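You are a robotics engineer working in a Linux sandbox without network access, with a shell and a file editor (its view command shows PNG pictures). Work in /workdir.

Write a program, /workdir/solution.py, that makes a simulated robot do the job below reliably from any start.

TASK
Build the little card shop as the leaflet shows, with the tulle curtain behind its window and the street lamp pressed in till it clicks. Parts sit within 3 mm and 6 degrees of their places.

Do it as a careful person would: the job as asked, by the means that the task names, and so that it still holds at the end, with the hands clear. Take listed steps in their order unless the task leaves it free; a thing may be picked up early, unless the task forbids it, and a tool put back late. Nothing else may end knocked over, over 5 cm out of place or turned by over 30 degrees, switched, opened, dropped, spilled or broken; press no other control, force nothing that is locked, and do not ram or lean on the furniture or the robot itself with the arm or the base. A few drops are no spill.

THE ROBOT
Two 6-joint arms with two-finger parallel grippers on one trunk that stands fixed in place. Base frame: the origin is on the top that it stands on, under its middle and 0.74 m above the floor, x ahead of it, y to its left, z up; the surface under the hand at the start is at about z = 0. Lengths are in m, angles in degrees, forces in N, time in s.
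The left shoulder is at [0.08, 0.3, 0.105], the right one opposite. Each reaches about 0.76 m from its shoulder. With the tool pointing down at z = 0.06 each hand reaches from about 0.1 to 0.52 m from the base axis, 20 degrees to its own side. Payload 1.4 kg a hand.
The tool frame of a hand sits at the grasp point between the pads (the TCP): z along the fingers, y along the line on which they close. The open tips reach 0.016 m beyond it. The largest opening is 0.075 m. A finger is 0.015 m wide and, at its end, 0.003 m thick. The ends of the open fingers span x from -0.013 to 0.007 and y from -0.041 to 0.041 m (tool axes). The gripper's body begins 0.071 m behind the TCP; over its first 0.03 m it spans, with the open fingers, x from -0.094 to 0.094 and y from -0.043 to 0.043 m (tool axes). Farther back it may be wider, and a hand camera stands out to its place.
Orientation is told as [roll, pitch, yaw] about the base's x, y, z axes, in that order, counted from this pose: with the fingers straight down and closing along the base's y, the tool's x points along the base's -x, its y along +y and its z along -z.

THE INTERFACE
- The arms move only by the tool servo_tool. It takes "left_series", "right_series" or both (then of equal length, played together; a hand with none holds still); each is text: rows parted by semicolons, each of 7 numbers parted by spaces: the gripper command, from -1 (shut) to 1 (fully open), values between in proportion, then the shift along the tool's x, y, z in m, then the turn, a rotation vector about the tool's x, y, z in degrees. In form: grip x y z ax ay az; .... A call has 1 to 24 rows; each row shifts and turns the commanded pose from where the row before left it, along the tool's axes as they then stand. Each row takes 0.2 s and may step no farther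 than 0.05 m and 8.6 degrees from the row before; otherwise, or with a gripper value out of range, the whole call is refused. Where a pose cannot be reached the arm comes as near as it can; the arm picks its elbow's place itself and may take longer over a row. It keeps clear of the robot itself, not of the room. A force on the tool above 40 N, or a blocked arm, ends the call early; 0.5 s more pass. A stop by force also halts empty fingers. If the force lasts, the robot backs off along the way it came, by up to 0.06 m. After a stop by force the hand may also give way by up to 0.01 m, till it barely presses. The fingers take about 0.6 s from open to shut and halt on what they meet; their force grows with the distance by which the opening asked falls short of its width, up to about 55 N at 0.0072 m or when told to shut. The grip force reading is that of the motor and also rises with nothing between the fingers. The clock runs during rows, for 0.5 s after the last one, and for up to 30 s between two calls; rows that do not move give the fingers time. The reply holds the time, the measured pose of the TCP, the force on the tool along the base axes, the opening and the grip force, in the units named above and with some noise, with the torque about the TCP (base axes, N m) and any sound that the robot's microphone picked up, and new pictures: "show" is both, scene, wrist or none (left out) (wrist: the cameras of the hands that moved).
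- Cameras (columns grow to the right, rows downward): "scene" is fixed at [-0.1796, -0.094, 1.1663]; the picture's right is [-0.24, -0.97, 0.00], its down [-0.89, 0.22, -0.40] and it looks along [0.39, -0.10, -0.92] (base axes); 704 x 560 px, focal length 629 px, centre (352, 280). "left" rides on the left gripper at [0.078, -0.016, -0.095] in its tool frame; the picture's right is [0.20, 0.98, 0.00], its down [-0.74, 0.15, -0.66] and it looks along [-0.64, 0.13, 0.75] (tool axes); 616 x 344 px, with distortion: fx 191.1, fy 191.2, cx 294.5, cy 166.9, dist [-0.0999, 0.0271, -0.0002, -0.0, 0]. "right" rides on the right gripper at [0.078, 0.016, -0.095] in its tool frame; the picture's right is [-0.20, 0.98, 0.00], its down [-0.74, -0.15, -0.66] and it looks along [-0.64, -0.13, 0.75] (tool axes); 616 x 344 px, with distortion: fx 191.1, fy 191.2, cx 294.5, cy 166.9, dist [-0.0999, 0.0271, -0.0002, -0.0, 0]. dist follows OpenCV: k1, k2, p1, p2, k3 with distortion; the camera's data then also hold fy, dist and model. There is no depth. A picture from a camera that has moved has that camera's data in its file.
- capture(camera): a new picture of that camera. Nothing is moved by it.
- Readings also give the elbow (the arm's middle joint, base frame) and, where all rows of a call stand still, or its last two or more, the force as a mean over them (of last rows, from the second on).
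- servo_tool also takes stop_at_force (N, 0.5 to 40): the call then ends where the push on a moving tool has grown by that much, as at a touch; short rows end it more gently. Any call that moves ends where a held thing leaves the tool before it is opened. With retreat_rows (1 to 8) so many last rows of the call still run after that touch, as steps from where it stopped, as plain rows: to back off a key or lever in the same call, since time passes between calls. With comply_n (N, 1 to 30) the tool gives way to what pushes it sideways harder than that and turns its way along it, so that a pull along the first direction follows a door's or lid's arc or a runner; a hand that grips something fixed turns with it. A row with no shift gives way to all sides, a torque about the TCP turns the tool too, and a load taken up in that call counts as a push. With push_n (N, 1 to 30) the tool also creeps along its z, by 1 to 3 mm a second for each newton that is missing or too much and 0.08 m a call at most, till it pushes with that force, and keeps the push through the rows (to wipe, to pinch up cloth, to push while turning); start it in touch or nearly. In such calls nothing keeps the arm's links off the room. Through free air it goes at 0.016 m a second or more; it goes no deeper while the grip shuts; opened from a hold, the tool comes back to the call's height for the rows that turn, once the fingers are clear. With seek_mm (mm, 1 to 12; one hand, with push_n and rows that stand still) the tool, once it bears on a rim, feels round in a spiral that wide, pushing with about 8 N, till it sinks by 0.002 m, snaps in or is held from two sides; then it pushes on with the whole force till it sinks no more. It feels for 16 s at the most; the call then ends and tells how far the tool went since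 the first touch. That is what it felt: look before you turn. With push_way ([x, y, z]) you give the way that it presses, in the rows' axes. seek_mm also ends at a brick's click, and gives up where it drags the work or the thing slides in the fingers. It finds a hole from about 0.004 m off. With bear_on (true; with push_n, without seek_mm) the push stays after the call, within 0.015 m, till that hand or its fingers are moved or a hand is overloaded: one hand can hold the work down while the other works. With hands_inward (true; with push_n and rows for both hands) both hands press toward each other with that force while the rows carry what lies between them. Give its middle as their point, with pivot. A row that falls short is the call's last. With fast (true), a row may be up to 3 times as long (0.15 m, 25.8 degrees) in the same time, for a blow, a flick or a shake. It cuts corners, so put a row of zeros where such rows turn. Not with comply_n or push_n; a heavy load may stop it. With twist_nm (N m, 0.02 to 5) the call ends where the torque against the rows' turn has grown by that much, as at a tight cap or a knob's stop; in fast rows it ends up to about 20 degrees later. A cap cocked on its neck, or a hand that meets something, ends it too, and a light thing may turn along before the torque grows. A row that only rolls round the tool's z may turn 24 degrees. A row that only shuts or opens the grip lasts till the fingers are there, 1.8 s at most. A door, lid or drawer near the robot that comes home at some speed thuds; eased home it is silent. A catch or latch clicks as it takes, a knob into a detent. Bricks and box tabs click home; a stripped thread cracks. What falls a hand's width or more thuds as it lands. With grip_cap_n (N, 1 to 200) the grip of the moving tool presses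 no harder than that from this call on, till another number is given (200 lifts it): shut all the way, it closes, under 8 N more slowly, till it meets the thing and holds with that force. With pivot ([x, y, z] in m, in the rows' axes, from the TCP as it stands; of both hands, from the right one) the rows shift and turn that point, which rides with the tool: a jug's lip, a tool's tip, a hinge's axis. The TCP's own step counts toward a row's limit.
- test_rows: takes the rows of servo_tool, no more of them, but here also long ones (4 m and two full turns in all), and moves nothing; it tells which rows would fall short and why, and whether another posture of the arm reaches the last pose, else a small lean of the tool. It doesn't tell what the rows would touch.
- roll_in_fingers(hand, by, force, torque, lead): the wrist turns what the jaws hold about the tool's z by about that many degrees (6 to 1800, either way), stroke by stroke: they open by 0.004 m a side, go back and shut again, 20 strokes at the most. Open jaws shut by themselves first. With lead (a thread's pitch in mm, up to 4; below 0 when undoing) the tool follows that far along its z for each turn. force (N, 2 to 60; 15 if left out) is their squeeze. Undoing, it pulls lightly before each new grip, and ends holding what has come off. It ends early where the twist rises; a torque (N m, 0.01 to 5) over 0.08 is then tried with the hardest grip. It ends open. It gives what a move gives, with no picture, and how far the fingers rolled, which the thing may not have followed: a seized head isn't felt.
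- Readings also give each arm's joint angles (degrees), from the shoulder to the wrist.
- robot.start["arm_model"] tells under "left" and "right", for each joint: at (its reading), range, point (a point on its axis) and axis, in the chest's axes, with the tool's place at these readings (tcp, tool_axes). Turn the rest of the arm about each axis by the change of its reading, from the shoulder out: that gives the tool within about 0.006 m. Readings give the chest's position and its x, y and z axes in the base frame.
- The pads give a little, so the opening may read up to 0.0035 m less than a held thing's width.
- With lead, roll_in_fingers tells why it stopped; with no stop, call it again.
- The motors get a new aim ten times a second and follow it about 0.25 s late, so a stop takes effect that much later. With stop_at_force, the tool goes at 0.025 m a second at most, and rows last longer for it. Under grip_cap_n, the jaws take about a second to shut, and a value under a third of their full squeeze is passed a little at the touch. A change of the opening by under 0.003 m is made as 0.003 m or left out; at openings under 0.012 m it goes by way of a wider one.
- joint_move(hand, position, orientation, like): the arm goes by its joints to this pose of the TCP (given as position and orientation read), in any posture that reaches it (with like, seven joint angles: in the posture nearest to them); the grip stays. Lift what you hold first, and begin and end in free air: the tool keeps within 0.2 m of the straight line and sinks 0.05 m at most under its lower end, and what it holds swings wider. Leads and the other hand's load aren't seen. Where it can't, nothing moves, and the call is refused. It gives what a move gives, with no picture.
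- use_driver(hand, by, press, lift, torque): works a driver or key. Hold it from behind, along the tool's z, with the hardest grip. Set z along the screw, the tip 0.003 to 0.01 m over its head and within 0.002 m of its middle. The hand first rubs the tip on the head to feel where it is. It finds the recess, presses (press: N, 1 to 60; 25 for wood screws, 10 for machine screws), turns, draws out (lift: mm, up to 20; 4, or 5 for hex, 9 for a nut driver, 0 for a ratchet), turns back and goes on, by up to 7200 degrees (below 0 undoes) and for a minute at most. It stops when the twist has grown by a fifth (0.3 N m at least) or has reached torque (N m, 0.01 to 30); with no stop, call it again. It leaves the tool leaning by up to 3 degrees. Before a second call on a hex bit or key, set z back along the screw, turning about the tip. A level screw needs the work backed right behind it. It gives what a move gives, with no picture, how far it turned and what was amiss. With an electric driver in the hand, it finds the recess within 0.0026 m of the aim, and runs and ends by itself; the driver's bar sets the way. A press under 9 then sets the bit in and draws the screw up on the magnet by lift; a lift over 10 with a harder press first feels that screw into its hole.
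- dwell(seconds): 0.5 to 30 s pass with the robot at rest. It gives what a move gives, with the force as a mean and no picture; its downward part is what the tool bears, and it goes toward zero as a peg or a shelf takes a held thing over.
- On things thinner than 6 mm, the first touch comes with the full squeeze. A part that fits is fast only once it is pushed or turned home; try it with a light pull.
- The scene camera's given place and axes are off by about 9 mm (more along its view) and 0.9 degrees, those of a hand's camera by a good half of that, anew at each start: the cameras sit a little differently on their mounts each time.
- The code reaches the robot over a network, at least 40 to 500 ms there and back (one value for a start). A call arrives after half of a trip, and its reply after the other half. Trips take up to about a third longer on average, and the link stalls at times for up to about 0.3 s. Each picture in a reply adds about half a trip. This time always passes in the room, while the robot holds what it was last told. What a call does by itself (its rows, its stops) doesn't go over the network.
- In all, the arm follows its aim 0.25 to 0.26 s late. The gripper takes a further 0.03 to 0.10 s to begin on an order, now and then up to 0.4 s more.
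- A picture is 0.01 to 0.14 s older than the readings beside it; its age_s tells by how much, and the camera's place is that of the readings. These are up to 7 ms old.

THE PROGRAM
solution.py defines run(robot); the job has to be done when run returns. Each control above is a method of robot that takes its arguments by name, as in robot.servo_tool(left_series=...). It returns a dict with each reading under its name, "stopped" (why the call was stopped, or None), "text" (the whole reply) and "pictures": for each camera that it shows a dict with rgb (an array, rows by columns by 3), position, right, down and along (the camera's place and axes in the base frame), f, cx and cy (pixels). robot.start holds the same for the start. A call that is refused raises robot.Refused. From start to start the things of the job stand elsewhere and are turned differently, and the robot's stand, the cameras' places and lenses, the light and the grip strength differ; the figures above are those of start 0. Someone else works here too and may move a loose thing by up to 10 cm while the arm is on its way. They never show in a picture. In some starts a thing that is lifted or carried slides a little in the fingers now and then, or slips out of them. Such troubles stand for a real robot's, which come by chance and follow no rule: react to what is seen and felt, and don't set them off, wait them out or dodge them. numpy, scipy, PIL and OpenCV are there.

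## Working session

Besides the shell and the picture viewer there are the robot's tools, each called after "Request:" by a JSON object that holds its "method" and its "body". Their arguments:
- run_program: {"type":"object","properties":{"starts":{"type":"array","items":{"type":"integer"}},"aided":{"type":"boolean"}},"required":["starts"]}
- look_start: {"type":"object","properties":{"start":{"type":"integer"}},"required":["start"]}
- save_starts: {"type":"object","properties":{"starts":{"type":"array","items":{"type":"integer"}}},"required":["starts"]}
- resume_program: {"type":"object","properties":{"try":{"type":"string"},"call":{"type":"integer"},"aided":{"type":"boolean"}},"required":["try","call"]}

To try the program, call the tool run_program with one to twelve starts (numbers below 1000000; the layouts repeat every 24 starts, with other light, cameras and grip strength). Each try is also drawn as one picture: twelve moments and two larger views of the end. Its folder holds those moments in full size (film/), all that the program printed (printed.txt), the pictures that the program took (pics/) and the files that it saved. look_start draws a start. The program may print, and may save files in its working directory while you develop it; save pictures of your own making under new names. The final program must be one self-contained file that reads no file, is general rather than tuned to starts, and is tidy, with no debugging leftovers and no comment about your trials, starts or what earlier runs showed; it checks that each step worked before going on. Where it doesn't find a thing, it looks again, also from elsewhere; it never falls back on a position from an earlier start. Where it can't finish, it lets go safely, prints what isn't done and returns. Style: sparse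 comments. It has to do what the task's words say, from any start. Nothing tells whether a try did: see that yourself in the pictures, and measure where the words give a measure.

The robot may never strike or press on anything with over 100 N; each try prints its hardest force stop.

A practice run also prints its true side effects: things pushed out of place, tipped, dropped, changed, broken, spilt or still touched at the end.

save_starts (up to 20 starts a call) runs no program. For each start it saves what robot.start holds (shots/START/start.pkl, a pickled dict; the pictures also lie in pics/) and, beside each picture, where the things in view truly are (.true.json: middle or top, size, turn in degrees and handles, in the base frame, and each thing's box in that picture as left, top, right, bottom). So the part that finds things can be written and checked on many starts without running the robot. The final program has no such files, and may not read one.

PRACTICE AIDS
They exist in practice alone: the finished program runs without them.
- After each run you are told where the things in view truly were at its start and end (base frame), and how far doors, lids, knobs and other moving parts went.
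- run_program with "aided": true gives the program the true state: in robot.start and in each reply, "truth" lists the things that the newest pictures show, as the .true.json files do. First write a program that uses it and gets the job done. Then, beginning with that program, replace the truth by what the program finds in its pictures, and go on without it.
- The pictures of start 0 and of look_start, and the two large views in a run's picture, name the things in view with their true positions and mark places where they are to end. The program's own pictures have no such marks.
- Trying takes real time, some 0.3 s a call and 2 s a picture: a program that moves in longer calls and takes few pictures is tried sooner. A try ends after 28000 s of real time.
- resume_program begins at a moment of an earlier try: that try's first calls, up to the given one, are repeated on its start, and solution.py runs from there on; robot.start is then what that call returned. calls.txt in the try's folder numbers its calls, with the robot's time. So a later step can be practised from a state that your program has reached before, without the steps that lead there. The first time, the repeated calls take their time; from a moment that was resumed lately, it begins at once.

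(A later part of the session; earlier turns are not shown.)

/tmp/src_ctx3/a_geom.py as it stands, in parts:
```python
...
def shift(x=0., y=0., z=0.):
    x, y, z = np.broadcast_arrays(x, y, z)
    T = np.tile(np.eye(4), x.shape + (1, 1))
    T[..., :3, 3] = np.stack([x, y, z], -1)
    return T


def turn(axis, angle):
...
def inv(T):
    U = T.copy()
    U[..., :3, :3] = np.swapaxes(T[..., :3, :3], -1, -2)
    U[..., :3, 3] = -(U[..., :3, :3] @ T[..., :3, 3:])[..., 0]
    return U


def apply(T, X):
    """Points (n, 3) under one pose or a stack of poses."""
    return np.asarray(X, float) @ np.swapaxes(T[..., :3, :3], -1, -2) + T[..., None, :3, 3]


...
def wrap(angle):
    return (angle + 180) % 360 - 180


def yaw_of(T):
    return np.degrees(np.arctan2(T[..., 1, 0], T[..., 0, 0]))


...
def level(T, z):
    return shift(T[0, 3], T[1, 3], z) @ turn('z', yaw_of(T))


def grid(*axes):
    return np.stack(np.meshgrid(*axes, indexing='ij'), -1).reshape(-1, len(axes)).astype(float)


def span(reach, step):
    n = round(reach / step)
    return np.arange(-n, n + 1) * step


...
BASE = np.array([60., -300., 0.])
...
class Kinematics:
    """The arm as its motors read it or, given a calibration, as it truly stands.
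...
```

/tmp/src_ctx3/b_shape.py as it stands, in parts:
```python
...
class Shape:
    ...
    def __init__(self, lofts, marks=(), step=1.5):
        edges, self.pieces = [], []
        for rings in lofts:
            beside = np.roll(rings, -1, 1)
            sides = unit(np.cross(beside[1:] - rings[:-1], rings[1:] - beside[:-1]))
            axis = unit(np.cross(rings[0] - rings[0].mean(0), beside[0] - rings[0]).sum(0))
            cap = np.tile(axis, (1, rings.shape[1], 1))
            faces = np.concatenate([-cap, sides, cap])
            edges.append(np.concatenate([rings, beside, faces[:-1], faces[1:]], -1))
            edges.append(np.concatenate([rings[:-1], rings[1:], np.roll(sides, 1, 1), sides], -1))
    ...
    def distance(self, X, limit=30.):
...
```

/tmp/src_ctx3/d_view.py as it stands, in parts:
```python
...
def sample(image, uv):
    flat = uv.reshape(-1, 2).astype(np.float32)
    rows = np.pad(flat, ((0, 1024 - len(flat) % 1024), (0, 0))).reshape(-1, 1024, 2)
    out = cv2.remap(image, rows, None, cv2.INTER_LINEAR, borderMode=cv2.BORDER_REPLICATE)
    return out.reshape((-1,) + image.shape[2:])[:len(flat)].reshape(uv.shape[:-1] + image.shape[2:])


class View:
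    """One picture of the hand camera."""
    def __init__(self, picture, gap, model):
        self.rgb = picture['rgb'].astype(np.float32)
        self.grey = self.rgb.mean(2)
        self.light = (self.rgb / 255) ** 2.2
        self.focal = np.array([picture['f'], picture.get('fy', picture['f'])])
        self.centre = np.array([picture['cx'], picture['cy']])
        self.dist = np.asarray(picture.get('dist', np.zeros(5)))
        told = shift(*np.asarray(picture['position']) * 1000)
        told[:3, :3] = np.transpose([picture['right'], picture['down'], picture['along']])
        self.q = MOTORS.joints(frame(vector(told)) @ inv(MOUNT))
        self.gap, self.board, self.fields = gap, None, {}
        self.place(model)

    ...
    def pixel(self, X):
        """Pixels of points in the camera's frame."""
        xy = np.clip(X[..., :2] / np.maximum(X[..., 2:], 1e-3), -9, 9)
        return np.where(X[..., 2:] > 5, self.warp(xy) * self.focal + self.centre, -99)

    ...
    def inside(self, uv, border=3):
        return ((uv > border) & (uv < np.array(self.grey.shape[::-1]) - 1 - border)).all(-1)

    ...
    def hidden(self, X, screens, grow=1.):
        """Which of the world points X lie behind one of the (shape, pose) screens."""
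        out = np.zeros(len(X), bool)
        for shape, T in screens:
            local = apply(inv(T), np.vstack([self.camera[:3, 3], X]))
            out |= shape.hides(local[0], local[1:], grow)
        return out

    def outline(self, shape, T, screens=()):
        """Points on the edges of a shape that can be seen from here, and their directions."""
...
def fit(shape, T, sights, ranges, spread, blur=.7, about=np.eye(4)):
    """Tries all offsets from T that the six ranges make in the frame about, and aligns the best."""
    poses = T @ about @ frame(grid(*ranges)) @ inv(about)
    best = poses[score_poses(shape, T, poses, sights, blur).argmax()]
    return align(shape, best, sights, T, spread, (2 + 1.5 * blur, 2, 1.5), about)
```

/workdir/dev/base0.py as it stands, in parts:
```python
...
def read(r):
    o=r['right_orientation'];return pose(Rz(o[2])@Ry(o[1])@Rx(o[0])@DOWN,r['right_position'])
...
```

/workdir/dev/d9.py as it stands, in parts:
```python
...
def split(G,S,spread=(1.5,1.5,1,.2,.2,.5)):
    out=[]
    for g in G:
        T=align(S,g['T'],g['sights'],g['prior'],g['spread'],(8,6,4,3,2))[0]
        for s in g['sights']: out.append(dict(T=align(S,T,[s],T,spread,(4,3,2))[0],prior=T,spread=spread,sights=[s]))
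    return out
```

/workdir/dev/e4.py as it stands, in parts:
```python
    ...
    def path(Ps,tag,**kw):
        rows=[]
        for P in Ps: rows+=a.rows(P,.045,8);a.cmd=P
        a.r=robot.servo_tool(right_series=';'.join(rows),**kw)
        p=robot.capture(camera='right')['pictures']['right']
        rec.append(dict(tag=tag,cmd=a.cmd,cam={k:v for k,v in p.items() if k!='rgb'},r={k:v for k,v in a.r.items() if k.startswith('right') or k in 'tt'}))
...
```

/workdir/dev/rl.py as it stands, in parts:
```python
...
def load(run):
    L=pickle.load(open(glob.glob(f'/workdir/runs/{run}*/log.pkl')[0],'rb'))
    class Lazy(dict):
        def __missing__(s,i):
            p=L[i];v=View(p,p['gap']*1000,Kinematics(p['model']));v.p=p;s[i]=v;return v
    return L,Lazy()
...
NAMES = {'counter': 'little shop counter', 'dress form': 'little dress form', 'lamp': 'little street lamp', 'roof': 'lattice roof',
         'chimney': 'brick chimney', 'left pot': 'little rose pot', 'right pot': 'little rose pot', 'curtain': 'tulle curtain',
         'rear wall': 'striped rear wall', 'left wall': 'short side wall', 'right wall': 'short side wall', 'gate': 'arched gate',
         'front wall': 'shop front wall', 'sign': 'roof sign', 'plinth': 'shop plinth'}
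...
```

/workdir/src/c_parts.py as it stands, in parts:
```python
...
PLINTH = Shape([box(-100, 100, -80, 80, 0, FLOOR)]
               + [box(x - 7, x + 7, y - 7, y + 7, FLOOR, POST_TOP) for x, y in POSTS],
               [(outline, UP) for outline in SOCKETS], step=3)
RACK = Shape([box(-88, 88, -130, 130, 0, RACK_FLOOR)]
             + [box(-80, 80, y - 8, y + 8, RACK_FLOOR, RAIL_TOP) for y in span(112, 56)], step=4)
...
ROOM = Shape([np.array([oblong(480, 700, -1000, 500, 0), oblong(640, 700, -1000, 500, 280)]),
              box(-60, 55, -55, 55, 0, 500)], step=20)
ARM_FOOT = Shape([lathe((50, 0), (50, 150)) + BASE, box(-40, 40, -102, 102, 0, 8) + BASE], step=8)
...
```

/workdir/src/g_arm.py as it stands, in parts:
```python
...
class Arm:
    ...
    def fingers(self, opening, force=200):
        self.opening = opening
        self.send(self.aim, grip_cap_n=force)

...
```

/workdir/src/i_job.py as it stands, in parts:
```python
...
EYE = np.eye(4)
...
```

View /workdir/v/a.png

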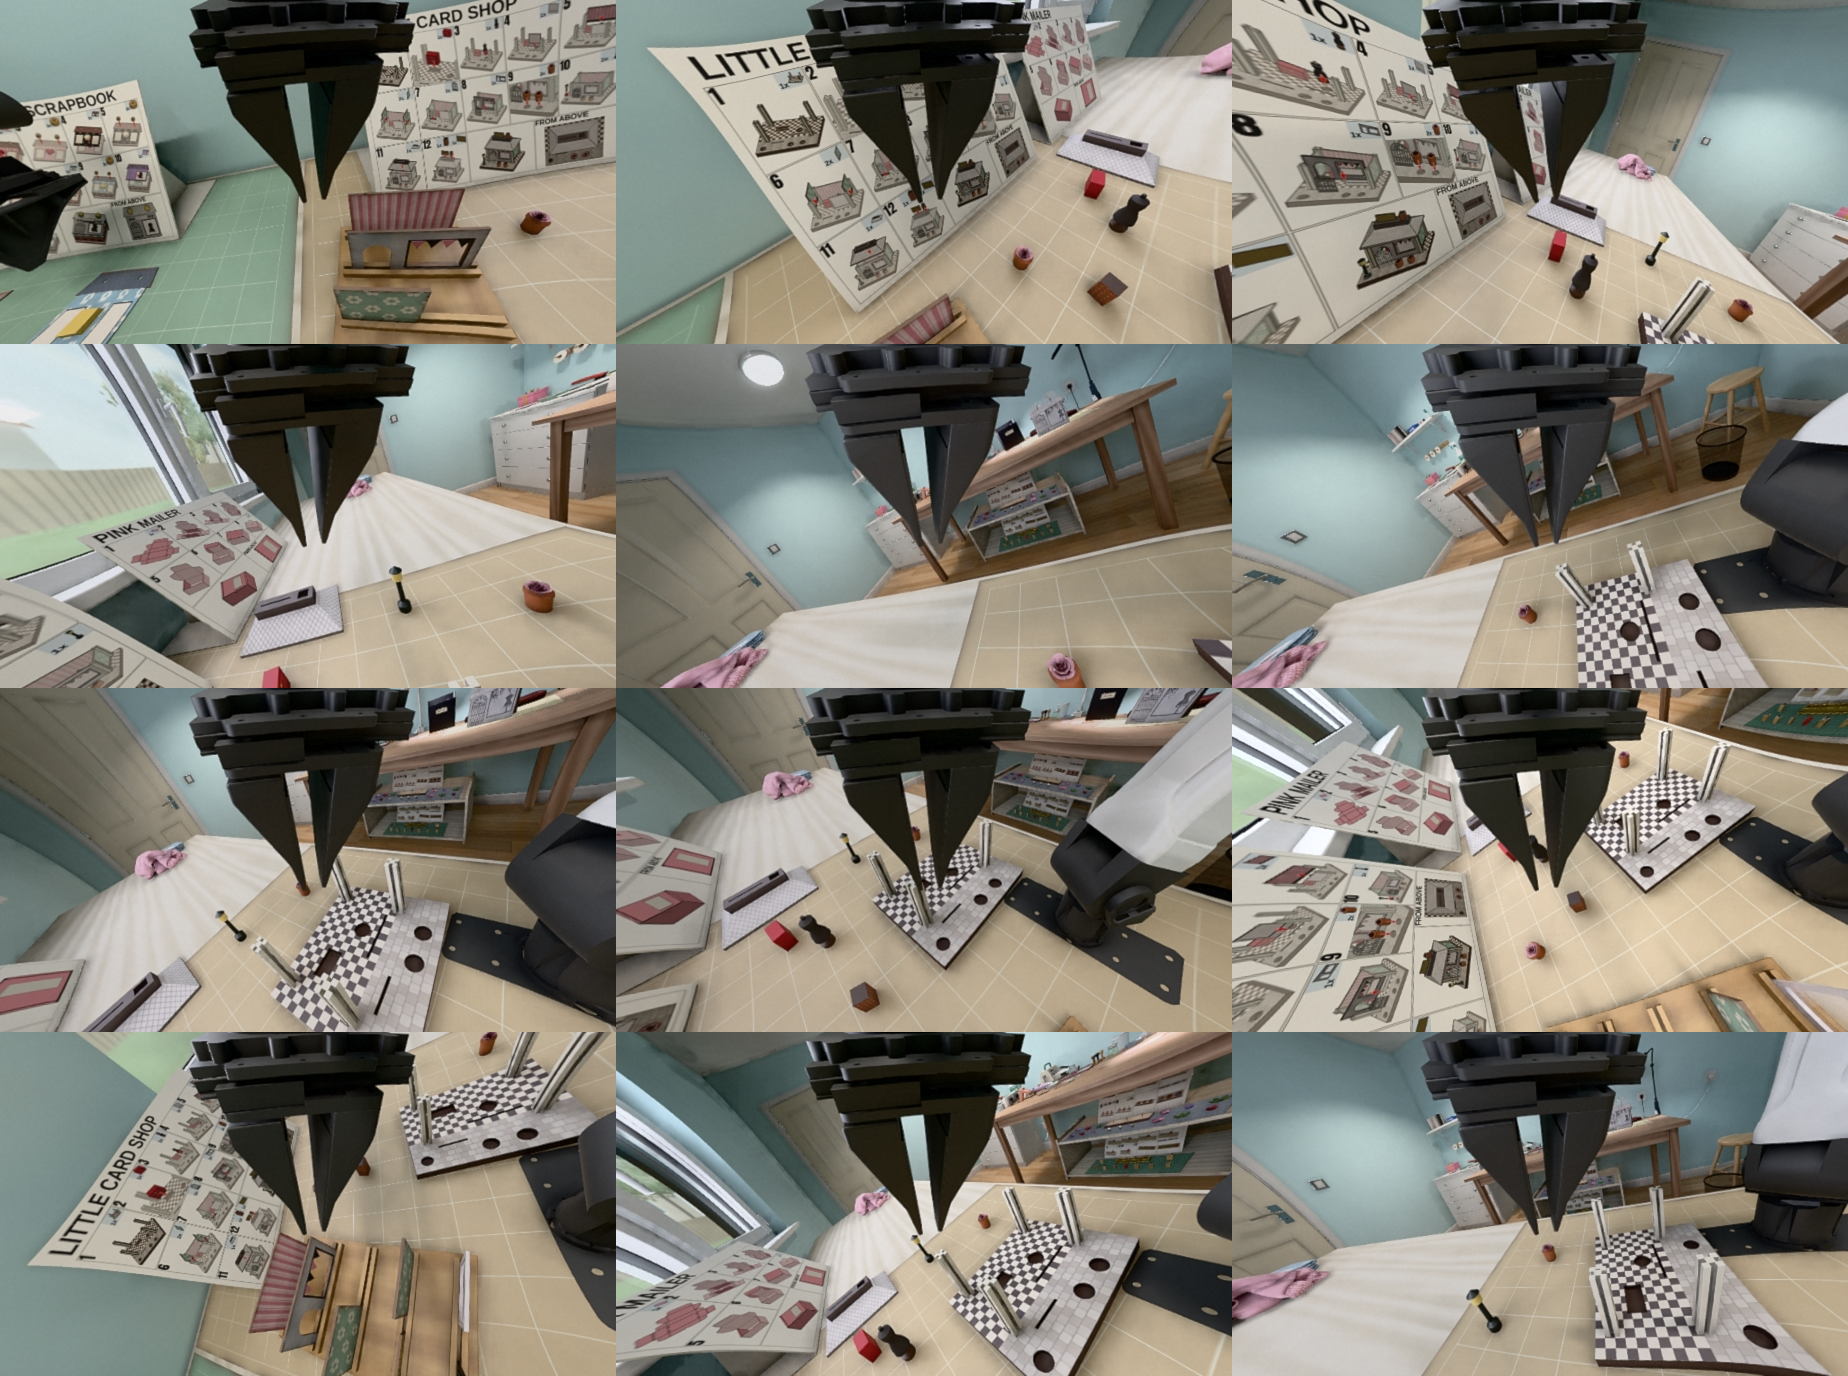

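```bash
cd /workdir; cat >> dev/rl.py <<'E'
SURVEYS=['020_start%d/'%s for s in (1,2,3,4,9,11,14,16,18,21,22,23)]
def survey(run):
    """views re-placed with the calibrated model, and true poses in my world"""
    L=pickle.load(open(glob.glob(f'/workdir/runs/{run}log.pkl')[0],'rb'));m=Kinematics(L[19]['model'])
    V=[View(p,p['gap']*1000,m) for p in L[:19]];T={}
    for p in L[:20]:
        for t in p['truth'] or []:
            U=shift(t['centre'][0]*1000,t['centre'][1]*1000,t['foot_top_z'][0]*1000)@turn('z',t['yaw'])
            l=T.setdefault(t['name'],[]);k=[i for i,W in enumerate(l) if np.linalg.norm(W-U)<3]
            if not k: l.append(U)
    P=L[19]['things']['plinth'][0];Q=T['shop plinth'][-1]
    a=np.angle(complex(*(P[:2,3]-BASE[:2]))/complex(*(Q[:2,3]-BASE[:2])),deg=True);A=shift(*BASE)@turn('z',a)@shift(*-BASE);A=shift(*(P-A@Q)[:2,3])@A
    out={n:[A@U for U in T.get(NAMES[n],[])] for n in NAMES}
    out['rack']=[A@level(T['shop front wall'][0],0)@shift(0,-56)];out['plinth']=[P]
    return V,out,m
E
cat > /tmp/s2.py <<'E'
import sys; sys.path.insert(0,'/workdir/dev')
from rl import *
for run in SURVEYS:
    V,T,m=survey(run);X=grid(range(0,450,15),range(-650,-60,15),[0]);o=[]
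    for v in V:
        uv=v.pixel(apply(inv(v.camera),X));k=v.inside(uv)&~v.hidden(X,[v.fingers,(PLINTH,T['plinth'][0]),(RACK,T['rack'][0]),(ARM_FOOT,EYE)])
        o.append(np.median(sample(v.rgb,uv[k]),0) if k.sum()>20 else [np.nan]*3)
    o=np.array(o);print(run,np.nanmedian(o,0),'G',o[:,1].round(0).astype(int),{n:len(l) for n,l in T.items() if len(l)!=1 and n[:4] not in('left','righ')})
E
python /tmp/s2.py 2>&1 | grep -v Warn
```

```text
  o=np.array(o);print(run,np.nanmedian(o,0),'G',o[:,1].round(0).astype(int),{n:len(l) for n,l in T.items() if len(l)!=1 and n[:4] not in('left','righ')})
020_start1/ [180.89 164.88 137.22] G [137 152 166 156 143 160 168 166 180 175 165 168 158 172 168 152 167 158 163] {}
020_start2/ [188.9  170.07 144.4 ] G [                 165                  169                  173                  151 -9223372036854775808                  177                  186                  168                  173
                  173                  169                  169                  171                  181                  168                  181                  163                  158
                  180] {}
020_start3/ [207.23 190.12 159.74] G [172 177 195 172 194 182 184 206 190 184 194 183 196 203 197 202 180 197 185] {}
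020_start4/ [229.88 204.19 173.03] G [132 183 198 195 218 207 206 193 227 225 206 179 186 198 212 204 206 205 204] {}
020_start9/ [213.68 190.05 160.86] G [157 167 192 175 169 193 193 199 203 198 202 195 190 174 190 188 170 173 207] {}
020_start11/ [190.61 174.2  149.68] G [165 175 182 179 152 163 174 167 197 162 183 166 163 183 174 174 183 185 191] {}
020_start14/ [207.36 185.25 156.  ] G [166 189 191 185 188 179 194 183 189 193 180 169 179 190 193 177 197 179 181] {}
020_start16/ [202.66 182.34 151.18] G [157 195 188 185 169 183 201 197 192 180 181 209 182 172 177 130 174 167 191] {}
020_start18/ [183.05 169.11 146.97] G [146 166 169 157 164 169 172 177 178 174 176 168 154 174 153 146 172 152 179] {}
020_start21/ [208.77 188.41 158.77] G [                 174                  189                  186                  193 -9223372036854775808                  185                  193                  212                  209
                  199                  203                  193                  187                  188                  185                  185                  167                  185
                  193] {}
020_start22/ [239.5  220.41 181.02] G [193 240 211 230 229 241 253 220 227 220 224 223 202 199 230 216 213 178 220] {}
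020_start23/ [175.78 165.19 140.54] G [156 162 165 158 157 166 179 180 180 165 155 141 165 171 157 154 177 155 171] {}
```

```bash
cd /workdir; cat > /tmp/s3.py <<'E'
import sys; sys.path.insert(0,'/workdir/dev')
from rl import *
P={'counter':[(0,0,8),(0,0,18),(0,0,30)],'chimney':[(0,0,6),(0,0,16),(0,0,33)],'dress form':[(0,0,4),(0,0,25),(0,0,42),(0,0,56)],
'lamp':[(0,0,6),(0,0,25),(0,0,42),(0,0,60),(0,0,69)],'left pot':[(0,0,4),(0,0,12),(0,0,28)],
'roof':[(0,0,36),(-20,10,46),(-20,-10,46),(35,0,46),(-15,0,46),(0,40,15),(0,-40,15),(72,0,15),(-72,0,15)],
'rack':[(0,112,70),(-40,0,60),(40,-56,60),(0,84,6),(60,-10,18),(-60,-84,6),(40,-112,45),(-60,56,80)]}
acc={}
for run in SURVEYS:
    V,T,m=survey(run);X=grid(range(0,450,15),range(-650,-60,15),[0])
    for v in V:
        sc=[v.fingers,(PLINTH,T['plinth'][0]),(ARM_FOOT,EYE)]
        uv=v.pixel(apply(inv(v.camera),X));k=v.inside(uv)&~v.hidden(X,sc+[(RACK,T['rack'][0])])
        if k.sum()<20: continue
        mat=np.median(sample(v.rgb,uv[k]),0)
        for n,pts in P.items():
            for U in T[n]:
                Y=apply(U,pts);uv=v.pixel(apply(inv(v.camera),Y));ok=v.inside(uv)&~v.hidden(Y,sc)&(np.linalg.norm(Y-v.camera[:3,3],axis=1)<550)
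                c=np.log((sample(v.rgb,uv)+10)/(mat+10))
                for p,o,cc in zip(pts,ok,c):
                    if o: acc.setdefault((n,p),[]).append([cc[1],cc[0]-cc[1],cc[2]-cc[1]])
for k,a in acc.items():
    q=np.percentile(a,[16,50,84],axis=0);print(k,len(a),q[1],(q[2]-q[0])/2)
E
python /tmp/s3.py 2>&1 | grep -v Warn
```

```text
('rack', (0, 112, 70)) 54 [-0.47  0.2   0.11] [0.16 0.1  0.04]
('rack', (-40, 0, 60)) 52 [-0.42 -0.1  -0.03] [0.14 0.13 0.04]
('rack', (0, 84, 6)) 67 [-0.48  0.18 -0.25] [0.18 0.04 0.13]
('rack', (60, -10, 18)) 78 [-0.26  0.12 -0.17] [0.33 0.08 0.15]
('rack', (-60, 56, 80)) 49 [-0.45 -0.05  0.07] [0.11 0.09 0.05]
('chimney', (0, 0, 33)) 85 [-0.83  0.1   0.1 ] [0.14 0.04 0.05]
('roof', (0, 0, 36)) 102 [-0.4  -0.01  0.18] [0.38 0.05 0.03]
('roof', (-20, 10, 46)) 98 [-0.38 -0.02  0.18] [0.2  0.03 0.03]
('roof', (-20, -10, 46)) 100 [-0.4  -0.01  0.19] [0.21 0.02 0.02]
('roof', (35, 0, 46)) 106 [-1.45  0.07  0.2 ] [0.95 0.17 0.04]
('roof', (-15, 0, 46)) 101 [-0.49 -0.01  0.19] [0.44 0.03 0.02]
('roof', (0, 40, 15)) 106 [ 0.07 -0.06  0.17] [0.28 0.03 0.02]
('roof', (0, -40, 15)) 88 [ 0.04 -0.06  0.16] [0.09 0.02 0.02]
('roof', (72, 0, 15)) 104 [-0.04 -0.04  0.16] [0.41 0.03 0.03]
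('roof', (-72, 0, 15)) 99 [ 0.02 -0.05  0.15] [0.13 0.02 0.02]
('chimney', (0, 0, 6)) 88 [-1.1   0.46 -0.31] [0.22 0.12 0.21]
('chimney', (0, 0, 16)) 87 [-0.94  0.42 -0.2 ] [0.21 0.17 0.25]
('dress form', (0, 0, 4)) 96 [-1.52  0.22 -0.09] [0.29 0.15 0.19]
('dress form', (0, 0, 25)) 92 [-1.61  0.1   0.04] [0.28 0.08 0.13]
('dress form', (0, 0, 42)) 89 [-1.51  0.07  0.04] [0.63 0.09 0.15]
('dress form', (0, 0, 56)) 87 [-1.08  0.    0.16] [0.25 0.03 0.07]
('lamp', (0, 0, 6)) 83 [-1.21 -0.02  0.  ] [0.7  0.08 0.12]
('lamp', (0, 0, 25)) 84 [-0.05 -0.01  0.02] [0.79 0.04 0.13]
('lamp', (0, 0, 42)) 88 [-0.   -0.02  0.03] [0.64 0.04 0.14]
('lamp', (0, 0, 60)) 82 [-0.05 -0.01 -0.02] [0.3  0.05 0.19]
('lamp', (0, 0, 69)) 81 [-0.53 -0.06  0.06] [0.64 0.09 0.05]
('left pot', (0, 0, 4)) 194 [-1.07  0.49 -0.49] [0.3  0.13 0.45]
('left pot', (0, 0, 12)) 189 [-0.98  0.46 -0.33] [0.26 0.12 0.42]
('left pot', (0, 0, 28)) 177 [-1.05  0.38  0.26] [0.74 0.28 0.13]
('counter', (0, 0, 8)) 108 [-1.7   1.24  0.15] [0.54 0.33 0.2 ]
('counter', (0, 0, 18)) 105 [-1.12  0.98  0.26] [0.46 0.27 0.16]
('counter', (0, 0, 30)) 103 [-1.02  0.92  0.29] [0.3  0.24 0.05]
('rack', (40, -112, 45)) 64 [-0.26  0.09 -0.06] [0.17 0.08 0.14]
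('rack', (40, -56, 60)) 59 [-0.44 -0.06 -0.02] [0.11 0.12 0.04]
('rack', (-60, -84, 6)) 45 [-0.24  0.12 -0.17] [0.08 0.06 0.1 ]
```

```bash
cd /workdir; cat > src/e_search.py <<'E'


# ---------------------------------------------------------------- searching the table

CELL = 3
TABLE = grid(range(-180, 480, CELL), range(-900, 90, CELL), [0]).reshape(220, 330, 3)


def tints(view):
    """Each pixel's shade, redness and blueness against the bare table; NaN on the hand itself."""
    hand = np.zeros(view.grey.shape, np.uint8)
    for rings in view.fingers[0].lofts:
        for piece in zip(rings, rings[1:]):
            X = apply(inv(view.camera) @ view.hand, np.linspace(*piece, 6).reshape(-1, 3))
            if X[:, 2].min() > 5:
                cv2.fillConvexPoly(hand, cv2.convexHull(view.pixel(X).astype(np.int32)), 1)
    hand = cv2.dilate(hand, np.ones((9, 9))) > 0
    colour = np.where(hand[..., None], np.nan, np.log(view.rgb + 10))
    uv = view.pixel(apply(inv(view.camera), TABLE[60:210:4, 80:280:4].reshape(-1, 3)))
    mat = sample(colour, uv[view.inside(uv)])
    mat = mat[mat[:, 0] - mat[:, 2] > .12]
    if len(mat) < 20:
        return colour * np.nan
    mat = np.median(mat[mat[:, 1] >= np.median(mat[:, 1]) - .3], 0)
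    return (colour - mat) @ np.float32([[0, 1, 0], [1, -1, -1], [0, 0, 1]])


def likeness(views, X, colour):
    """How well, from 0 to 1, the pictures agree that the points X have a colour."""
    votes, total = 0., .5
    for view in views:
        if view.tints is None:
            view.tints = tints(view)
        local = apply(inv(view.camera), X.reshape(-1, 3))
        uv = view.pixel(local)
        k = view.inside(uv)
        vote = np.full(len(uv), np.nan)
        vote[k] = np.exp(-(((sample(view.tints, uv[k]) - colour[:3]) / colour[3:]) ** 2).sum(1) / 4)
        weight = np.isfinite(vote) / (1 + (np.linalg.norm(local, axis=1) / 400) ** 4)
        votes, total = votes + np.nan_to_num(vote) * weight, total + weight
    return (votes / total).reshape(X.shape[:-1]).astype(np.float32)


def colour_peaks(paint, views, yaws, allowed, count):
    """The likeliest poses on the table for a thing with coloured points, and their scores."""
    maps = {}
    scores = np.zeros((len(yaws),) + TABLE.shape[:2], np.float32)
    for point, colour in paint:
        key = round(point[2]), colour
        if key not in maps:
            maps[key] = np.log(likeness(views, TABLE + [0, 0, point[2]], colour) + .08)
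        for score, (x, y, _) in zip(scores, apply(turn('z', yaws), [point])[:, 0] / CELL):
            score += cv2.warpAffine(maps[key], np.float32([[1, 0, -y], [0, 1, -x]]), score.shape[::-1],
                                    borderValue=-2.5)
    best, peaks = np.exp(scores.max(0) / len(paint)) * allowed, []
    for _ in range(count):
        i, j = np.unravel_index(best.argmax(), best.shape)
        peaks.append((best[i, j], shift(*TABLE[i, j]) @ turn('z', yaws[scores[:, i, j].argmax()])))
        best[np.linalg.norm(TABLE - TABLE[i, j], axis=2) < 25] = 0
    return peaks
E
python - <<'E'
import re
p='/workdir/src/b_shape.py';s=open(p).read()
s=s.replace("edges, self.pieces = [], []","edges, self.pieces, self.lofts = [], [], lofts");open(p,'w').write(s)
p='/workdir/src/d_view.py';s=open(p).read()
s=s.replace("self.gap, self.board, self.fields = gap, None, {}","self.gap, self.board, self.tints, self.fields = gap, None, None, {}");open(p,'w').write(s)
E
cat > /tmp/s4.py <<'E'
import sys; sys.path.insert(0,'/workdir/dev')
from rl import *
RED=(-1.2,1,.25,.5,.3,.2);BRICK=(-1.05,.42,-.25,.3,.15,.25);SLATE=(-.85,.1,.1,.2,.07,.07);BLACK=(-1.45,.08,.03,.45,.12,.15);IRON=(-1.6,-.03,0,.5,.1,.15)
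GLOW=(-.15,.02,-.35,.3,.08,.15);CLAY=(-1.05,.5,-.45,.3,.15,.35);ROSE=(-1.05,.4,.26,.6,.22,.13);GREY=(-.5,-.01,.19,.35,.05,.05);PALE=(0,-.05,.16,.2,.05,.05)
PINK=(-.47,.2,.11,.2,.12,.07);GREEN=(-.43,-.1,-.03,.2,.12,.07);WOOD=(-.35,.15,-.2,.25,.07,.13)
def ax(c,*zs): return [((0,0,z),c) for z in zs]
PAINT={'counter':ax(RED,8,18,30),'chimney':ax(BRICK,6,16)+ax(SLATE,33),'dress form':ax(BLACK,4,25,42,56),'lamp':ax(IRON,6,25,42)+ax(GLOW,61),'left pot':ax(CLAY,4,14)+ax(ROSE,28),
'roof':[((x,y,46),GREY) for x in(-45,-20,0,18,48) for y in(-10,10)]+[((x,y,15),PALE) for x in(-70,0,70) for y in(-40,40)],
'rack':[((x,112,60),PINK) for x in(-55,-20,20,55)]+[((x,y,60),GREEN) for x,y in((-60,0),(-20,0),(20,-56),(60,-56))]+[((x,y,6),WOOD) for x in(-80,80) for y in(-84,-28,28,84)]}
for run in SURVEYS[int(sys.argv[1])::2]:
    V,T,m=survey(run);t0=time.time();o=[]
    X=TABLE.reshape(-1,3)+[0,0,4];free=np.min([s.distance(apply(inv(U),X)) for s,U in[(PLINTH,T['plinth'][0]),(ARM_FOOT,EYE),(ROOM,EYE)]],0).reshape(TABLE.shape[:2])>5
    for n,paint in PAINT.items():
        yaws=np.arange(0,360,4) if n in('roof','rack') else np.zeros(1)
        pk=colour_peaks(paint,V,yaws,free,3);s=n[:7]+' '
        for sc,U in pk:
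            d=min(np.linalg.norm((U-W)[:2,3]) for W in T[n]);s+='%.2f'%sc+('*%.0f'%d if d<15 else '')+(('/%.0f'%wrap(yaw_of(U)-yaw_of(T[n][0]))) if d<15 and len(yaws)>1 else '')+' '
        o.append(s)
    print(run[9:],'%.0fs'%(time.time()-t0),'| '.join(o))
E
(python /tmp/s4.py 0 > /tmp/o0 2>&1 &  python /tmp/s4.py 1 > /tmp/o1 2>&1; wait); cat /tmp/o0 /tmp/o1
```

```text
1/ 19s counter 0.90 0.76 0.30 | chimney 0.78*11 0.50 0.42 | dress f 0.65*11 0.57 0.51 | lamp 0.65*3 0.42 0.40 | left po 0.83*8 0.77*5 0.68 | roof 0.85*0/-178 0.68 0.62 | rack 0.58*5/2 0.41 0.40 
3/ 16s counter 0.61 0.54*12 0.29 | chimney 0.79*9 0.40 0.37 | dress f 0.78*14 0.49 0.48 | lamp 0.69*8 0.44 0.40 | left po 0.75*14 0.68*11 0.63 | roof 0.76 0.63 0.55 | rack 0.59*9/-0 0.47 0.41 
9/ 19s counter 0.62*10 0.48 0.29 | chimney 0.73*10 0.45 0.44 | dress f 0.64*3 0.52 0.49 | lamp 0.57*10 0.45 0.38 | left po 0.79*11 0.78*9 0.58 | roof 0.79*7/-178 0.63 0.59 | rack 0.60*4/-3 0.48 0.42 
14/ 17s counter 0.90*12 0.66*15 0.29 | chimney 0.84*5 0.45 0.40 | dress f 0.71*8 0.50 0.50 | lamp 0.56*4 0.42 0.42 | left po 0.78*6 0.69*7 0.62 | roof 0.85*1/-179 0.69 0.67 | rack 0.66*2/-3 0.47 0.45 
18/ 20s counter 0.86*4 0.46 0.32 | chimney 0.71*8 0.40 0.40 | dress f 0.68*9 0.52 0.44 | lamp 0.56*5 0.42 0.39 | left po 0.75*7 0.72*3 0.59 | roof 0.76*3/-1 0.61 0.53 | rack 0.58*6/-2 0.52 0.42 
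22/ 17s counter 0.76*6 0.64 0.30 | chimney 0.80*6 0.46 0.41 | dress f 0.71*12 0.56 0.51 | lamp 0.65*5 0.41 0.39 | left po 0.79*3 0.78*3 0.64 | roof 0.64*7/3 0.55 0.48 | rack 0.52*6/-2 0.43 0.41 
2/ 19s counter 0.66*14 0.57*15 0.30 | chimney 0.77*4 0.46 0.43 | dress f 0.71*5 0.46 0.43 | lamp 0.63*10 0.43 0.39 | left po 0.82*9 0.79*9 0.64 | roof 0.80*9/4 0.67 0.62 | rack 0.61*4/-0 0.44 0.42 
4/ 15s counter 0.78*11 0.65 0.34 | chimney 0.74*5 0.43 0.43 | dress f 0.69*8 0.52 0.49 | lamp 0.56*4 0.39 0.39 | left po 0.76*7 0.71*6 0.60 | roof 0.82*4/-178 0.58 0.55 | rack 0.64*6/-1 0.45 0.39 
11/ 20s counter 0.60*12 0.43 0.28 | chimney 0.70*13 0.46 0.39 | dress f 0.73*14 0.51 0.50 | lamp 0.69*12 0.46 0.43 | left po 0.88*11 0.74*15 0.60 | roof 0.76 0.62 0.55 | rack 0.61*12/-1 0.42 0.42 
16/ 16s counter 0.90*11 0.83 0.30 | chimney 0.73*3 0.40 0.39 | dress f 0.66*6 0.53 0.44 | lamp 0.64*4 0.40 0.39 | left po 0.69*7 0.64 0.62*7 | roof 0.77*1/-3 0.62 0.56 | rack 0.47*3/-1 0.40 0.39 
21/ 20s counter 0.79 0.70*9 0.31 | chimney 0.76*4 0.41 0.39 | dress f 0.75*9 0.58 0.52 | lamp 0.57*5 0.46 0.44 | left po 0.77*3 0.66*4 0.63 | roof 0.81*5/-178 0.66 0.64 | rack 0.58*2/-2 0.41 0.39 
23/ 18s counter 0.71 0.63 0.30 | chimney 0.78*1 0.51 0.45 | dress f 0.62 0.51 0.43 | lamp 0.70*14 0.36 0.36 | left po 0.84*11 0.74*14 0.73 | roof 0.76*12/2 0.59 0.55 | rack 0.58*13/0 0.38 0.38 
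```

```bash
cd /workdir; python - <<'E'
p='dev/rl.py';s=open(p).read()
s=s.replace("A=shift(*(P-A@Q)[:2,3])@A","A=P@inv(Q)");open(p,'w').write(s)
E
cat > /tmp/s5.py <<'E'
import sys; sys.path.insert(0,'/workdir/dev')
from rl import *
exec(open('/tmp/s4.py').read().split('for run in')[0].split('import *')[1])
PAINT['counter']=[((x,0,z),RED) for x in(-15,0,15) for z in (10,32)]
SHP=dict(SH)
for run in SURVEYS[int(sys.argv[1])::2]:
    V,T,m=survey(run);t0=time.time();o=[]
    known=[(PLINTH,T['plinth'][0]),(ARM_FOOT,EYE)]
    X=TABLE.reshape(-1,3)+[0,0,4];free=np.min([s.distance(apply(inv(U),X)) for s,U in known+[(ROOM,EYE)]],0).reshape(TABLE.shape[:2])>5
    for n,paint in PAINT.items():
        if n=='rack': continue
        yaws=np.arange(0,360,4) if n in('roof','rack') else np.arange(0,180,15) if n=='counter' else np.zeros(1)
        pk=colour_peaks(paint,V,yaws,free,3);s=n[:5]+' '
        if n=='roof': pk=[pk[0],(pk[0][0],pk[0][1]@turn('z',180)),pk[1]]
        for sc,U in pk:
            S=SHP[n];cnt=[len(v.outline(S,U,[v.fingers]+known)[0])/np.linalg.norm(v.camera[:3,3]-U[:3,3])**2 for v in V]
            sights=[(V[i],EYE,[V[i].fingers]+known) for i in np.argsort(cnt)[::-1][:6]]
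            ys={'roof':span(6,2),'counter':span(20,5),'chimney':span(45,7.5)}.get(n,0)
            U,sup=fit(S,U,sights,(span(7.5,1.5),span(7.5,1.5),0,0,0,ys),(9,9,.3,.1,.1,np.max(ys)+.1),1.)
            d=min(np.linalg.norm((U-W)[:2,3]) for W in T[n]);per={'roof':360,'counter':180,'chimney':90}.get(n)
            s+='%.0f,%.0f'%(sc*100,sup*100)+('*%.0f'%d if d<15 else '')+(('/%.0f'%((yaw_of(U)-yaw_of(T[n][0])+per/2)%per-per/2)) if d<15 and per else '')+' '
        o.append(s)
    print(run[9:],'%.0fs'%(time.time()-t0),'| '.join(o))
E
(python /tmp/s5.py 0 > /tmp/o0 2>&1 &  python /tmp/s5.py 1 > /tmp/o1 2>&1; wait); cat /tmp/o0 /tmp/o1
```

```text
1/ 14s count 80,76*1/-0 35,30 34,25 | chimn 78,59*1/-1 50,39 42,40 | dress 65,71*1 57,55*1 51,11 | lamp 65,77*2 42,3 40,20 | left  83,54*1 77,56*0 68,27 | roof 85,67*1/180 85,74*1/-0 68,41 
3/ 14s count 54,68*2/0 26,17 25,18 | chimn 79,76*4/-1 40,33 37,22 | dress 78,70*3 49,27 48,14 | lamp 69,74*2 44,0 40,17 | left  75,42*4 68,39*3 63,25 | roof 76,60*4/-179 76,65*4/1 63,22 
9/ 13s count 53,77*1/-1 26,29*11/89 24,30*13/-89 | chimn 73,80*1/0 45,29 44,29 | dress 64,61*2 52,14 49,23 | lamp 57,71*2 45,15 38,17 | left  79,47*1 78,49*2 58,29 | roof 79,59*2/180 79,66*2/-0 63,42 
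14/ 15s count 81,70*0/-0 34,25 27,24 | chimn 84,70*0/-1 45,33 40,34 | dress 71,61*1 50,0 50,9 | lamp 56,81*1 42,17 42,23 | left  78,50*1 69,54*2 62,24 | roof 85,62*3/179 85,68*3/-1 69,47 
18/ 15s count 78,70*1/0 32,26*12/90 29,10 | chimn 71,57*1/0 40,33 40,34 | dress 68,55*1 52,10 44,11 | lamp 56,66*2 42,21 39,9 | left  75,47*1 72,49*2 59,24 | roof 76,67*2/-0 76,60*2/180 61,50 
22/ 11s count 71,58*4/-1 37,25 34,31 | chimn 80,60*2/-2 46,32 41,29 | dress 71,54*1 56,55*1 51,23 | lamp 65,48*1 41,18 39,8 | left  79,37*2 78,36*1 64,19 | roof 64,73*1/0 64,65*1/-180 55,38 
2/ 14s count 55,78*1/-0 27,29 24,30 | chimn 77,71*1/1 46,26 43,32 | dress 71,57*1 46,0 43,10 | lamp 63,70*1 43,13 39,0 | left  82,44*1 79,43*1 64,22 | roof 80,66*0/0 80,61*0/-180 67,35 
4/ 13s count 69,63*2/1 31,25 30,22 | chimn 74,60*3/0 43,33 43,37 | dress 69,52*2 52,17 49,23 | lamp 56,64*3 39,18 39,25 | left  76,39*1 71,45*3 60,21 | roof 82,62*3/-179 82,69*3/1 58,38 
11/ 12s count 48,54*3/1 31,24 25,28*14/-1 | chimn 70,71*2/-1 46,30 39,31 | dress 73,49*3 51,5 50,3 | lamp 69,66*1 46,14 43,0 | left  88,50*1 74,48*4 60,25 | roof 76,64*2/-0 76,65*3/180 62,33*14/176 
16/ 14s count 85,66*1/0 34,20 33,34*13/-90 | chimn 73,76*2/0 40,39 39,16 | dress 66,55*2 53,11 44,12 | lamp 64,63*6 40,14 39,18 | left  69,50*3 64,27 62,48*3 | roof 77,63*3/-1 77,55*3/179 62,39 
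21/ 13s count 70,58*2/-1 28,19 24,18 | chimn 76,53*2/0 41,37 39,26 | dress 75,58*2 58,11 52,14 | lamp 57,56*3 46,15 44,22 | left  77,43*3 66,47*4 63,23 | roof 81,52*2/-180 81,56*2/0 66,39*13/-180 
23/ 14s count 59,60*2/2 36,23 31,17 | chimn 78,61*2/3 51,29 45,34 | dress 62,50*3 51,61*3 43,22 | lamp 70,62*1 36,11 36,14 | left  84,49*0 74,47*1 73,23 | roof 76,56*3/1 76,51*3/-179 59,30 
```

```bash
cd /workdir; grep -hv "sight" runs/019_start0/printed.txt | cut -c1-150 | sed -n 2,75p; cat /tmp/p1.py
```

```text
== counter cost 1.5 tilt -0 [ 0.  0. 36.] pic 19 call 42
 gap 19.0 force 55 [0.87 0.83 0.81] call 53
   lower -2 [-1.4  -0.22 -1.63 -0.05  0.04  0.4 ] F [-1.0, 0.5, 3.1]
   press 6 [-2.31 -0.8  -2.29 -0.06  0.34  0.29] F [-1.1, -1.0, 7.7]
 true (array([-33.58,  34.33,   8.  , 180.  ]), 0) want [ -34.   34.    8. -180.] curtain 2 gate 0
== dress form cost 0.1 tilt -0 [ 0.  0. 54.] pic 27 call 72
 gap 17.0 force 55 [0.65 0.53 0.37] call 83
   lower -2 [ 0.23  0.64 -1.88  0.03  0.21  0.11] F [0.3, -0.5, 1.0]
   press 6 [-0.81  1.23 -2.79  0.12  0.31  0.11] F [-1.4, 0.5, 7.1]
 true (array([26.46, 14.32,  8.  , 24.  ]), 0) want [26. 14.  8. 15.] curtain 2 gate 0
== curtain cost 0.7 tilt -0 [18.  0. 77.] pic 35 call 105
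 gap 2.0 force 55 [0.79 0.79 0.72] call 118
   lower -2 [-0.31  0.5  -0.05 -0.14 -0.04 -0.02] F [2.4, -0.8, 4.8]
   press 6 [-1.37  0.03 -1.1  -0.25  0.25 -0.13] F [-0.7, -0.3, 7.0]
   lower 3 [-1.07  0.13  0.44 -0.24 -0.16 -0.02] F [0.4, 0.2, -1.0]
   prop [-0.55  0.58  0.18  1.67 -0.17 -0.17] F [1.1, -1.4, 5.3]
 true (array([  26.31,   -7.27,    8.  , -179.  ]), 1) want [  26.   -8.    8. -180.] curtain 1 gate 0
== rear wall cost 0.4 tilt -10 [ 0.  0. 66.] pic 43 call 138
 gap 2.0 force 56 [0.65 0.65 0.53] call 150
   lower 75 [ 0.21  0.36 74.6  -0.42 -0.48 -0.11] F [1.3, -1.5, 0.8]
   lower -3 [-0.33 -0.53  2.1  -0.22 -0.36 -0.34] F [-1.2, -1.8, 7.6]
   press 6 [-0.64  0.13  1.72 -0.02 -0.35 -0.48] F [-1.3, 0.4, 6.5]
 true (array([ 0.14, 61.61, 16.  ,  0.  ]), 0) want [-0. 62. 16. -0.] curtain 0 gate 0
== left wall cost 0.4 tilt -10 [ 0.  0. 70.] pic 51 call 175
 gap 2.0 force 55 [0.66 0.5  0.61] call 187
   lower 75 [-1.08 -1.13 74.36 -0.35 -0.03  0.27] F [1.2, -0.6, 1.5]
   lower -3 [-0.93 -1.47 -0.39  0.06 -0.13  0.21] F [0.4, -0.4, 3.4]
   press 6 [-0.66 -1.76 -0.86 -0.04 -0.23  0.23] F [-0.4, -0.4, 5.5]
 true (array([-71.21,  19.48,  16.  ,  90.  ]), 0) want [-72.  20.  16.  90.] curtain 0 gate 0
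== right wall cost 0.4 tilt -10 [ 0.  0. 70.] pic 59 call 208
 gap 2.0 force 55 [0.79 0.72 0.66] call 220
   lower 75 [ 0.44 -0.75 75.39  0.1  -0.01  0.06] F [0.3, 0.2, -0.6]
   lower -3 [ 0.85 -0.91  0.22  0.21 -0.2   0.05] F [-0.5, -1.0, 5.6]
   press 6 [ 1.31 -1.02 -0.16  0.21 -0.3   0.05] F [0.0, -0.9, 8.4]
 true (array([72.4 , 19.79, 16.  , 90.  ]), 0) want [72. 20. 16. 90.] curtain 0 gate 0
== gate cost 0.3 tilt 5 [ 0.  0. 60.] pic 67 call 243
 gap 2.2 force 55 [0.63 0.49 0.62] call 256
   lower -2 [-0.59 -0.23 -1.4  -0.24  0.02  0.03] F [1.9, -1.4, 3.4]
   press 6 [-1.57 -0.54 -2.35 -0.35  0.21 -0.08] F [1.2, 0.3, 8.0]
 true (array([-37.92, -44.68,   8.  , 180.  ]), 11) want [ -38.  -39.    8. -180.] curtain 0 gate 11
== front wall cost 1.3 tilt -15 [-32.   0.  76.] pic 75 call 275
 gap 2.0 force 55 [0.73 0.6  0.58] call 286
   lower 75 [-0.41 -1.04 81.14 -0.73  0.29  0.1 ] F [0.1, -1.5, 4.1]
   lower 89 [-0.03 -0.77 90.47 -0.24  0.21 -0.02] F [-3.9, 1.0, -2.3]
   lower 75 [ 1.54  0.09 80.91 -0.72  0.21 -0.2 ] F [0.7, -1.9, 3.6]
   lower 89 [ 2.84  1.55 89.45  0.06  0.02  0.1 ] F [-1.1, 0.8, -1.8]
   lower 75 [ 1.77 -0.83 80.99 -1.    0.51 -0.02] F [0.6, -0.7, 5.5]
   lower 89 [ 2.46  0.21 89.03 -0.13  0.02 -0.05] F [-1.7, 1.8, -1.1]
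   lower 75 [ 0.96  0.89 80.83 -0.74  0.22  0.02] F [1.6, -2.3, 6.6]
   lower 89 [ 1.4   1.29 90.64 -0.45  0.12  0.05] F [-2.1, 1.0, -1.9]
   lower 75 [-1.14 -0.16 80.67 -0.94  0.41 -0.02] F [0.2, -0.7, 4.8]
   lower 89 [-0.96 -1.11 91.15 -0.55  0.21  0.08] F [-2.6, 1.4, -2.0]
   lower 75 [-1.65 -1.21 80.52 -0.76  0.2   0.22] F [1.2, -2.1, 4.6]
   lower 89 [-2.28 -3.42 89.75 -0.54  0.21 -0.02] F [-0.9, 0.9, -1.8]
   lower 75 [-0.15 -1.53 81.04 -0.51 -0.    0.02] F [0.8, -1.9, 4.5]
   lower 89 [ 0.62 -1.71 89.95 -0.21 -0.1   0.14] F [-2.2, 0.8, -1.7]
   lower 75 [ 0.38 -2.24 80.99 -0.7   0.2   0.08] F [0.8, -1.6, 4.2]
   lower 89 [-0.12 -3.1  89.99 -0.4   0.1   0.1 ] F [-1.5, 1.6, -0.5]
   lower 75 [ 3.69 -0.28 81.1  -0.69  0.21  0.28] F [1.6, -2.7, 5.3]
   lower 89 [ 4.23 -1.22 89.6  -0.19  0.04 -0.05] F [-1.4, 2.1, -2.4]
   lower 75 [ 1.68 -0.54 81.07 -0.92  0.26  0.41] F [0.9, -1.5, 3.4]
   lower 89 [ 2.26 -0.65 90.87 -0.13 -0.02  0.2 ] F [0.5, 0.3, 0.1]
   lower 75 [ 0.59  2.12 80.82 -1.02  0.45  0.15] F [1.1, -1.7, 4.6]
   lower 89 [ 0.78  1.31 89.07 -0.34  0.37  0.27] F [-3.2, 2.1, -1.8]
   lower 75 [ 0.02  2.94 80.64 -0.75  0.14  0.16] F [1.8, -2.2, 4.7]
   lower 89 [ 1.52  3.78 89.22 -0.16 -0.15  0.3 ] F [-1.6, 0.7, -0.6]
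   lower 75 [-1.38  2.37 81.   -0.82  0.11  0.03] F [1.1, -2.9, 4.0]
   lower 89 [ 0.46  4.02 90.54 -0.05 -0.07  0.22] F [-1.6, 1.1, -1.6]
   lower 75 [-2.24 -1.07 81.05 -0.73  0.21  0.31] F [2.1, -1.9, 5.2]
   lower 89 [-1.64 -0.88 89.69 -0.13  0.13  0.05] F [-0.7, 0.8, -1.8]
   lower 75 [-1.95 -0.62 80.86 -0.91  0.32  0.06] F [0.5, -1.7, 4.4]
   lower 89 [-1.29 -0.34 88.46 -0.42  0.12  0.13] F [-0.9, 0.6, -1.2]
   lower 75 [ 0.34 -2.5  80.94 -0.84  0.14  0.12] F [0.1, -1.8, 4.5]
   lower 89 [ 3.44 -2.54 89.55 -0.05 -0.13  0.2 ] F [-2.0, 1.5, -2.8]
import sys;sys.path.insert(0,'/workdir/dev')
from lib import *
import json
NAMES={'counter':'little shop counter','dress form':'little dress form','lamp':'little street lamp','roof':'lattice roof','chimney':'brick chimney','left pot':'little rose pot','right pot':'little rose pot'}
def layout(s):
    t=json.load(open(f'/workdir/shots/{s}/pics/000_scene.true.json'));t=t if isinstance(t,list) else t.get('things',t)
    d={}
    for x in t: d.setdefault(x['name'],[]).append(shift(x['centre'][0]*1000,x['centre'][1]*1000,0)@turn('z',x['yaw']))
    plinth=Thing('plinth',PLINTH);plinth.put(d['shop plinth'][0]);rack=Thing('rack',RACK);rack.put(d['shop front wall'][0]@shift(0,-56));P=kit(plinth)
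    for p in P:
        if p.slot is not None: p.put(rack.pose@p.slot,rack)
        elif d.get(NAMES[p.name]): p.put(d[NAMES[p.name]].pop())
    return plinth,rack,P
if __name__=='__main__':
  m=Kinematics(USUAL)
  for s in range(24):
    t0=time.time();plinth,rack,P=layout(s);out=[]
    for p in P:
        if p.local is None: out.append(p.name[:5]+':-');p.put(p.goal,p.host);continue
        obs=[(t.shape,t.pose) for t in [plinth,rack]+P if t is not p and t.local is not None]
        R=rank_grasps(m,obs,p,p.pose,p.goal)
        nm=p.name.replace('left ','l').replace('right ','r')[:4]
        out.append(f"{nm}:{R[0][0]:.1f}/{np.degrees(np.arcsin(R[0][1][2,0])):.0f}" if R else f"{nm}:XXXX")
        p.put(p.goal,p.host)
    print(s,' '.join(out),'%.0fs'%(time.time()-t0),flush=True)
```

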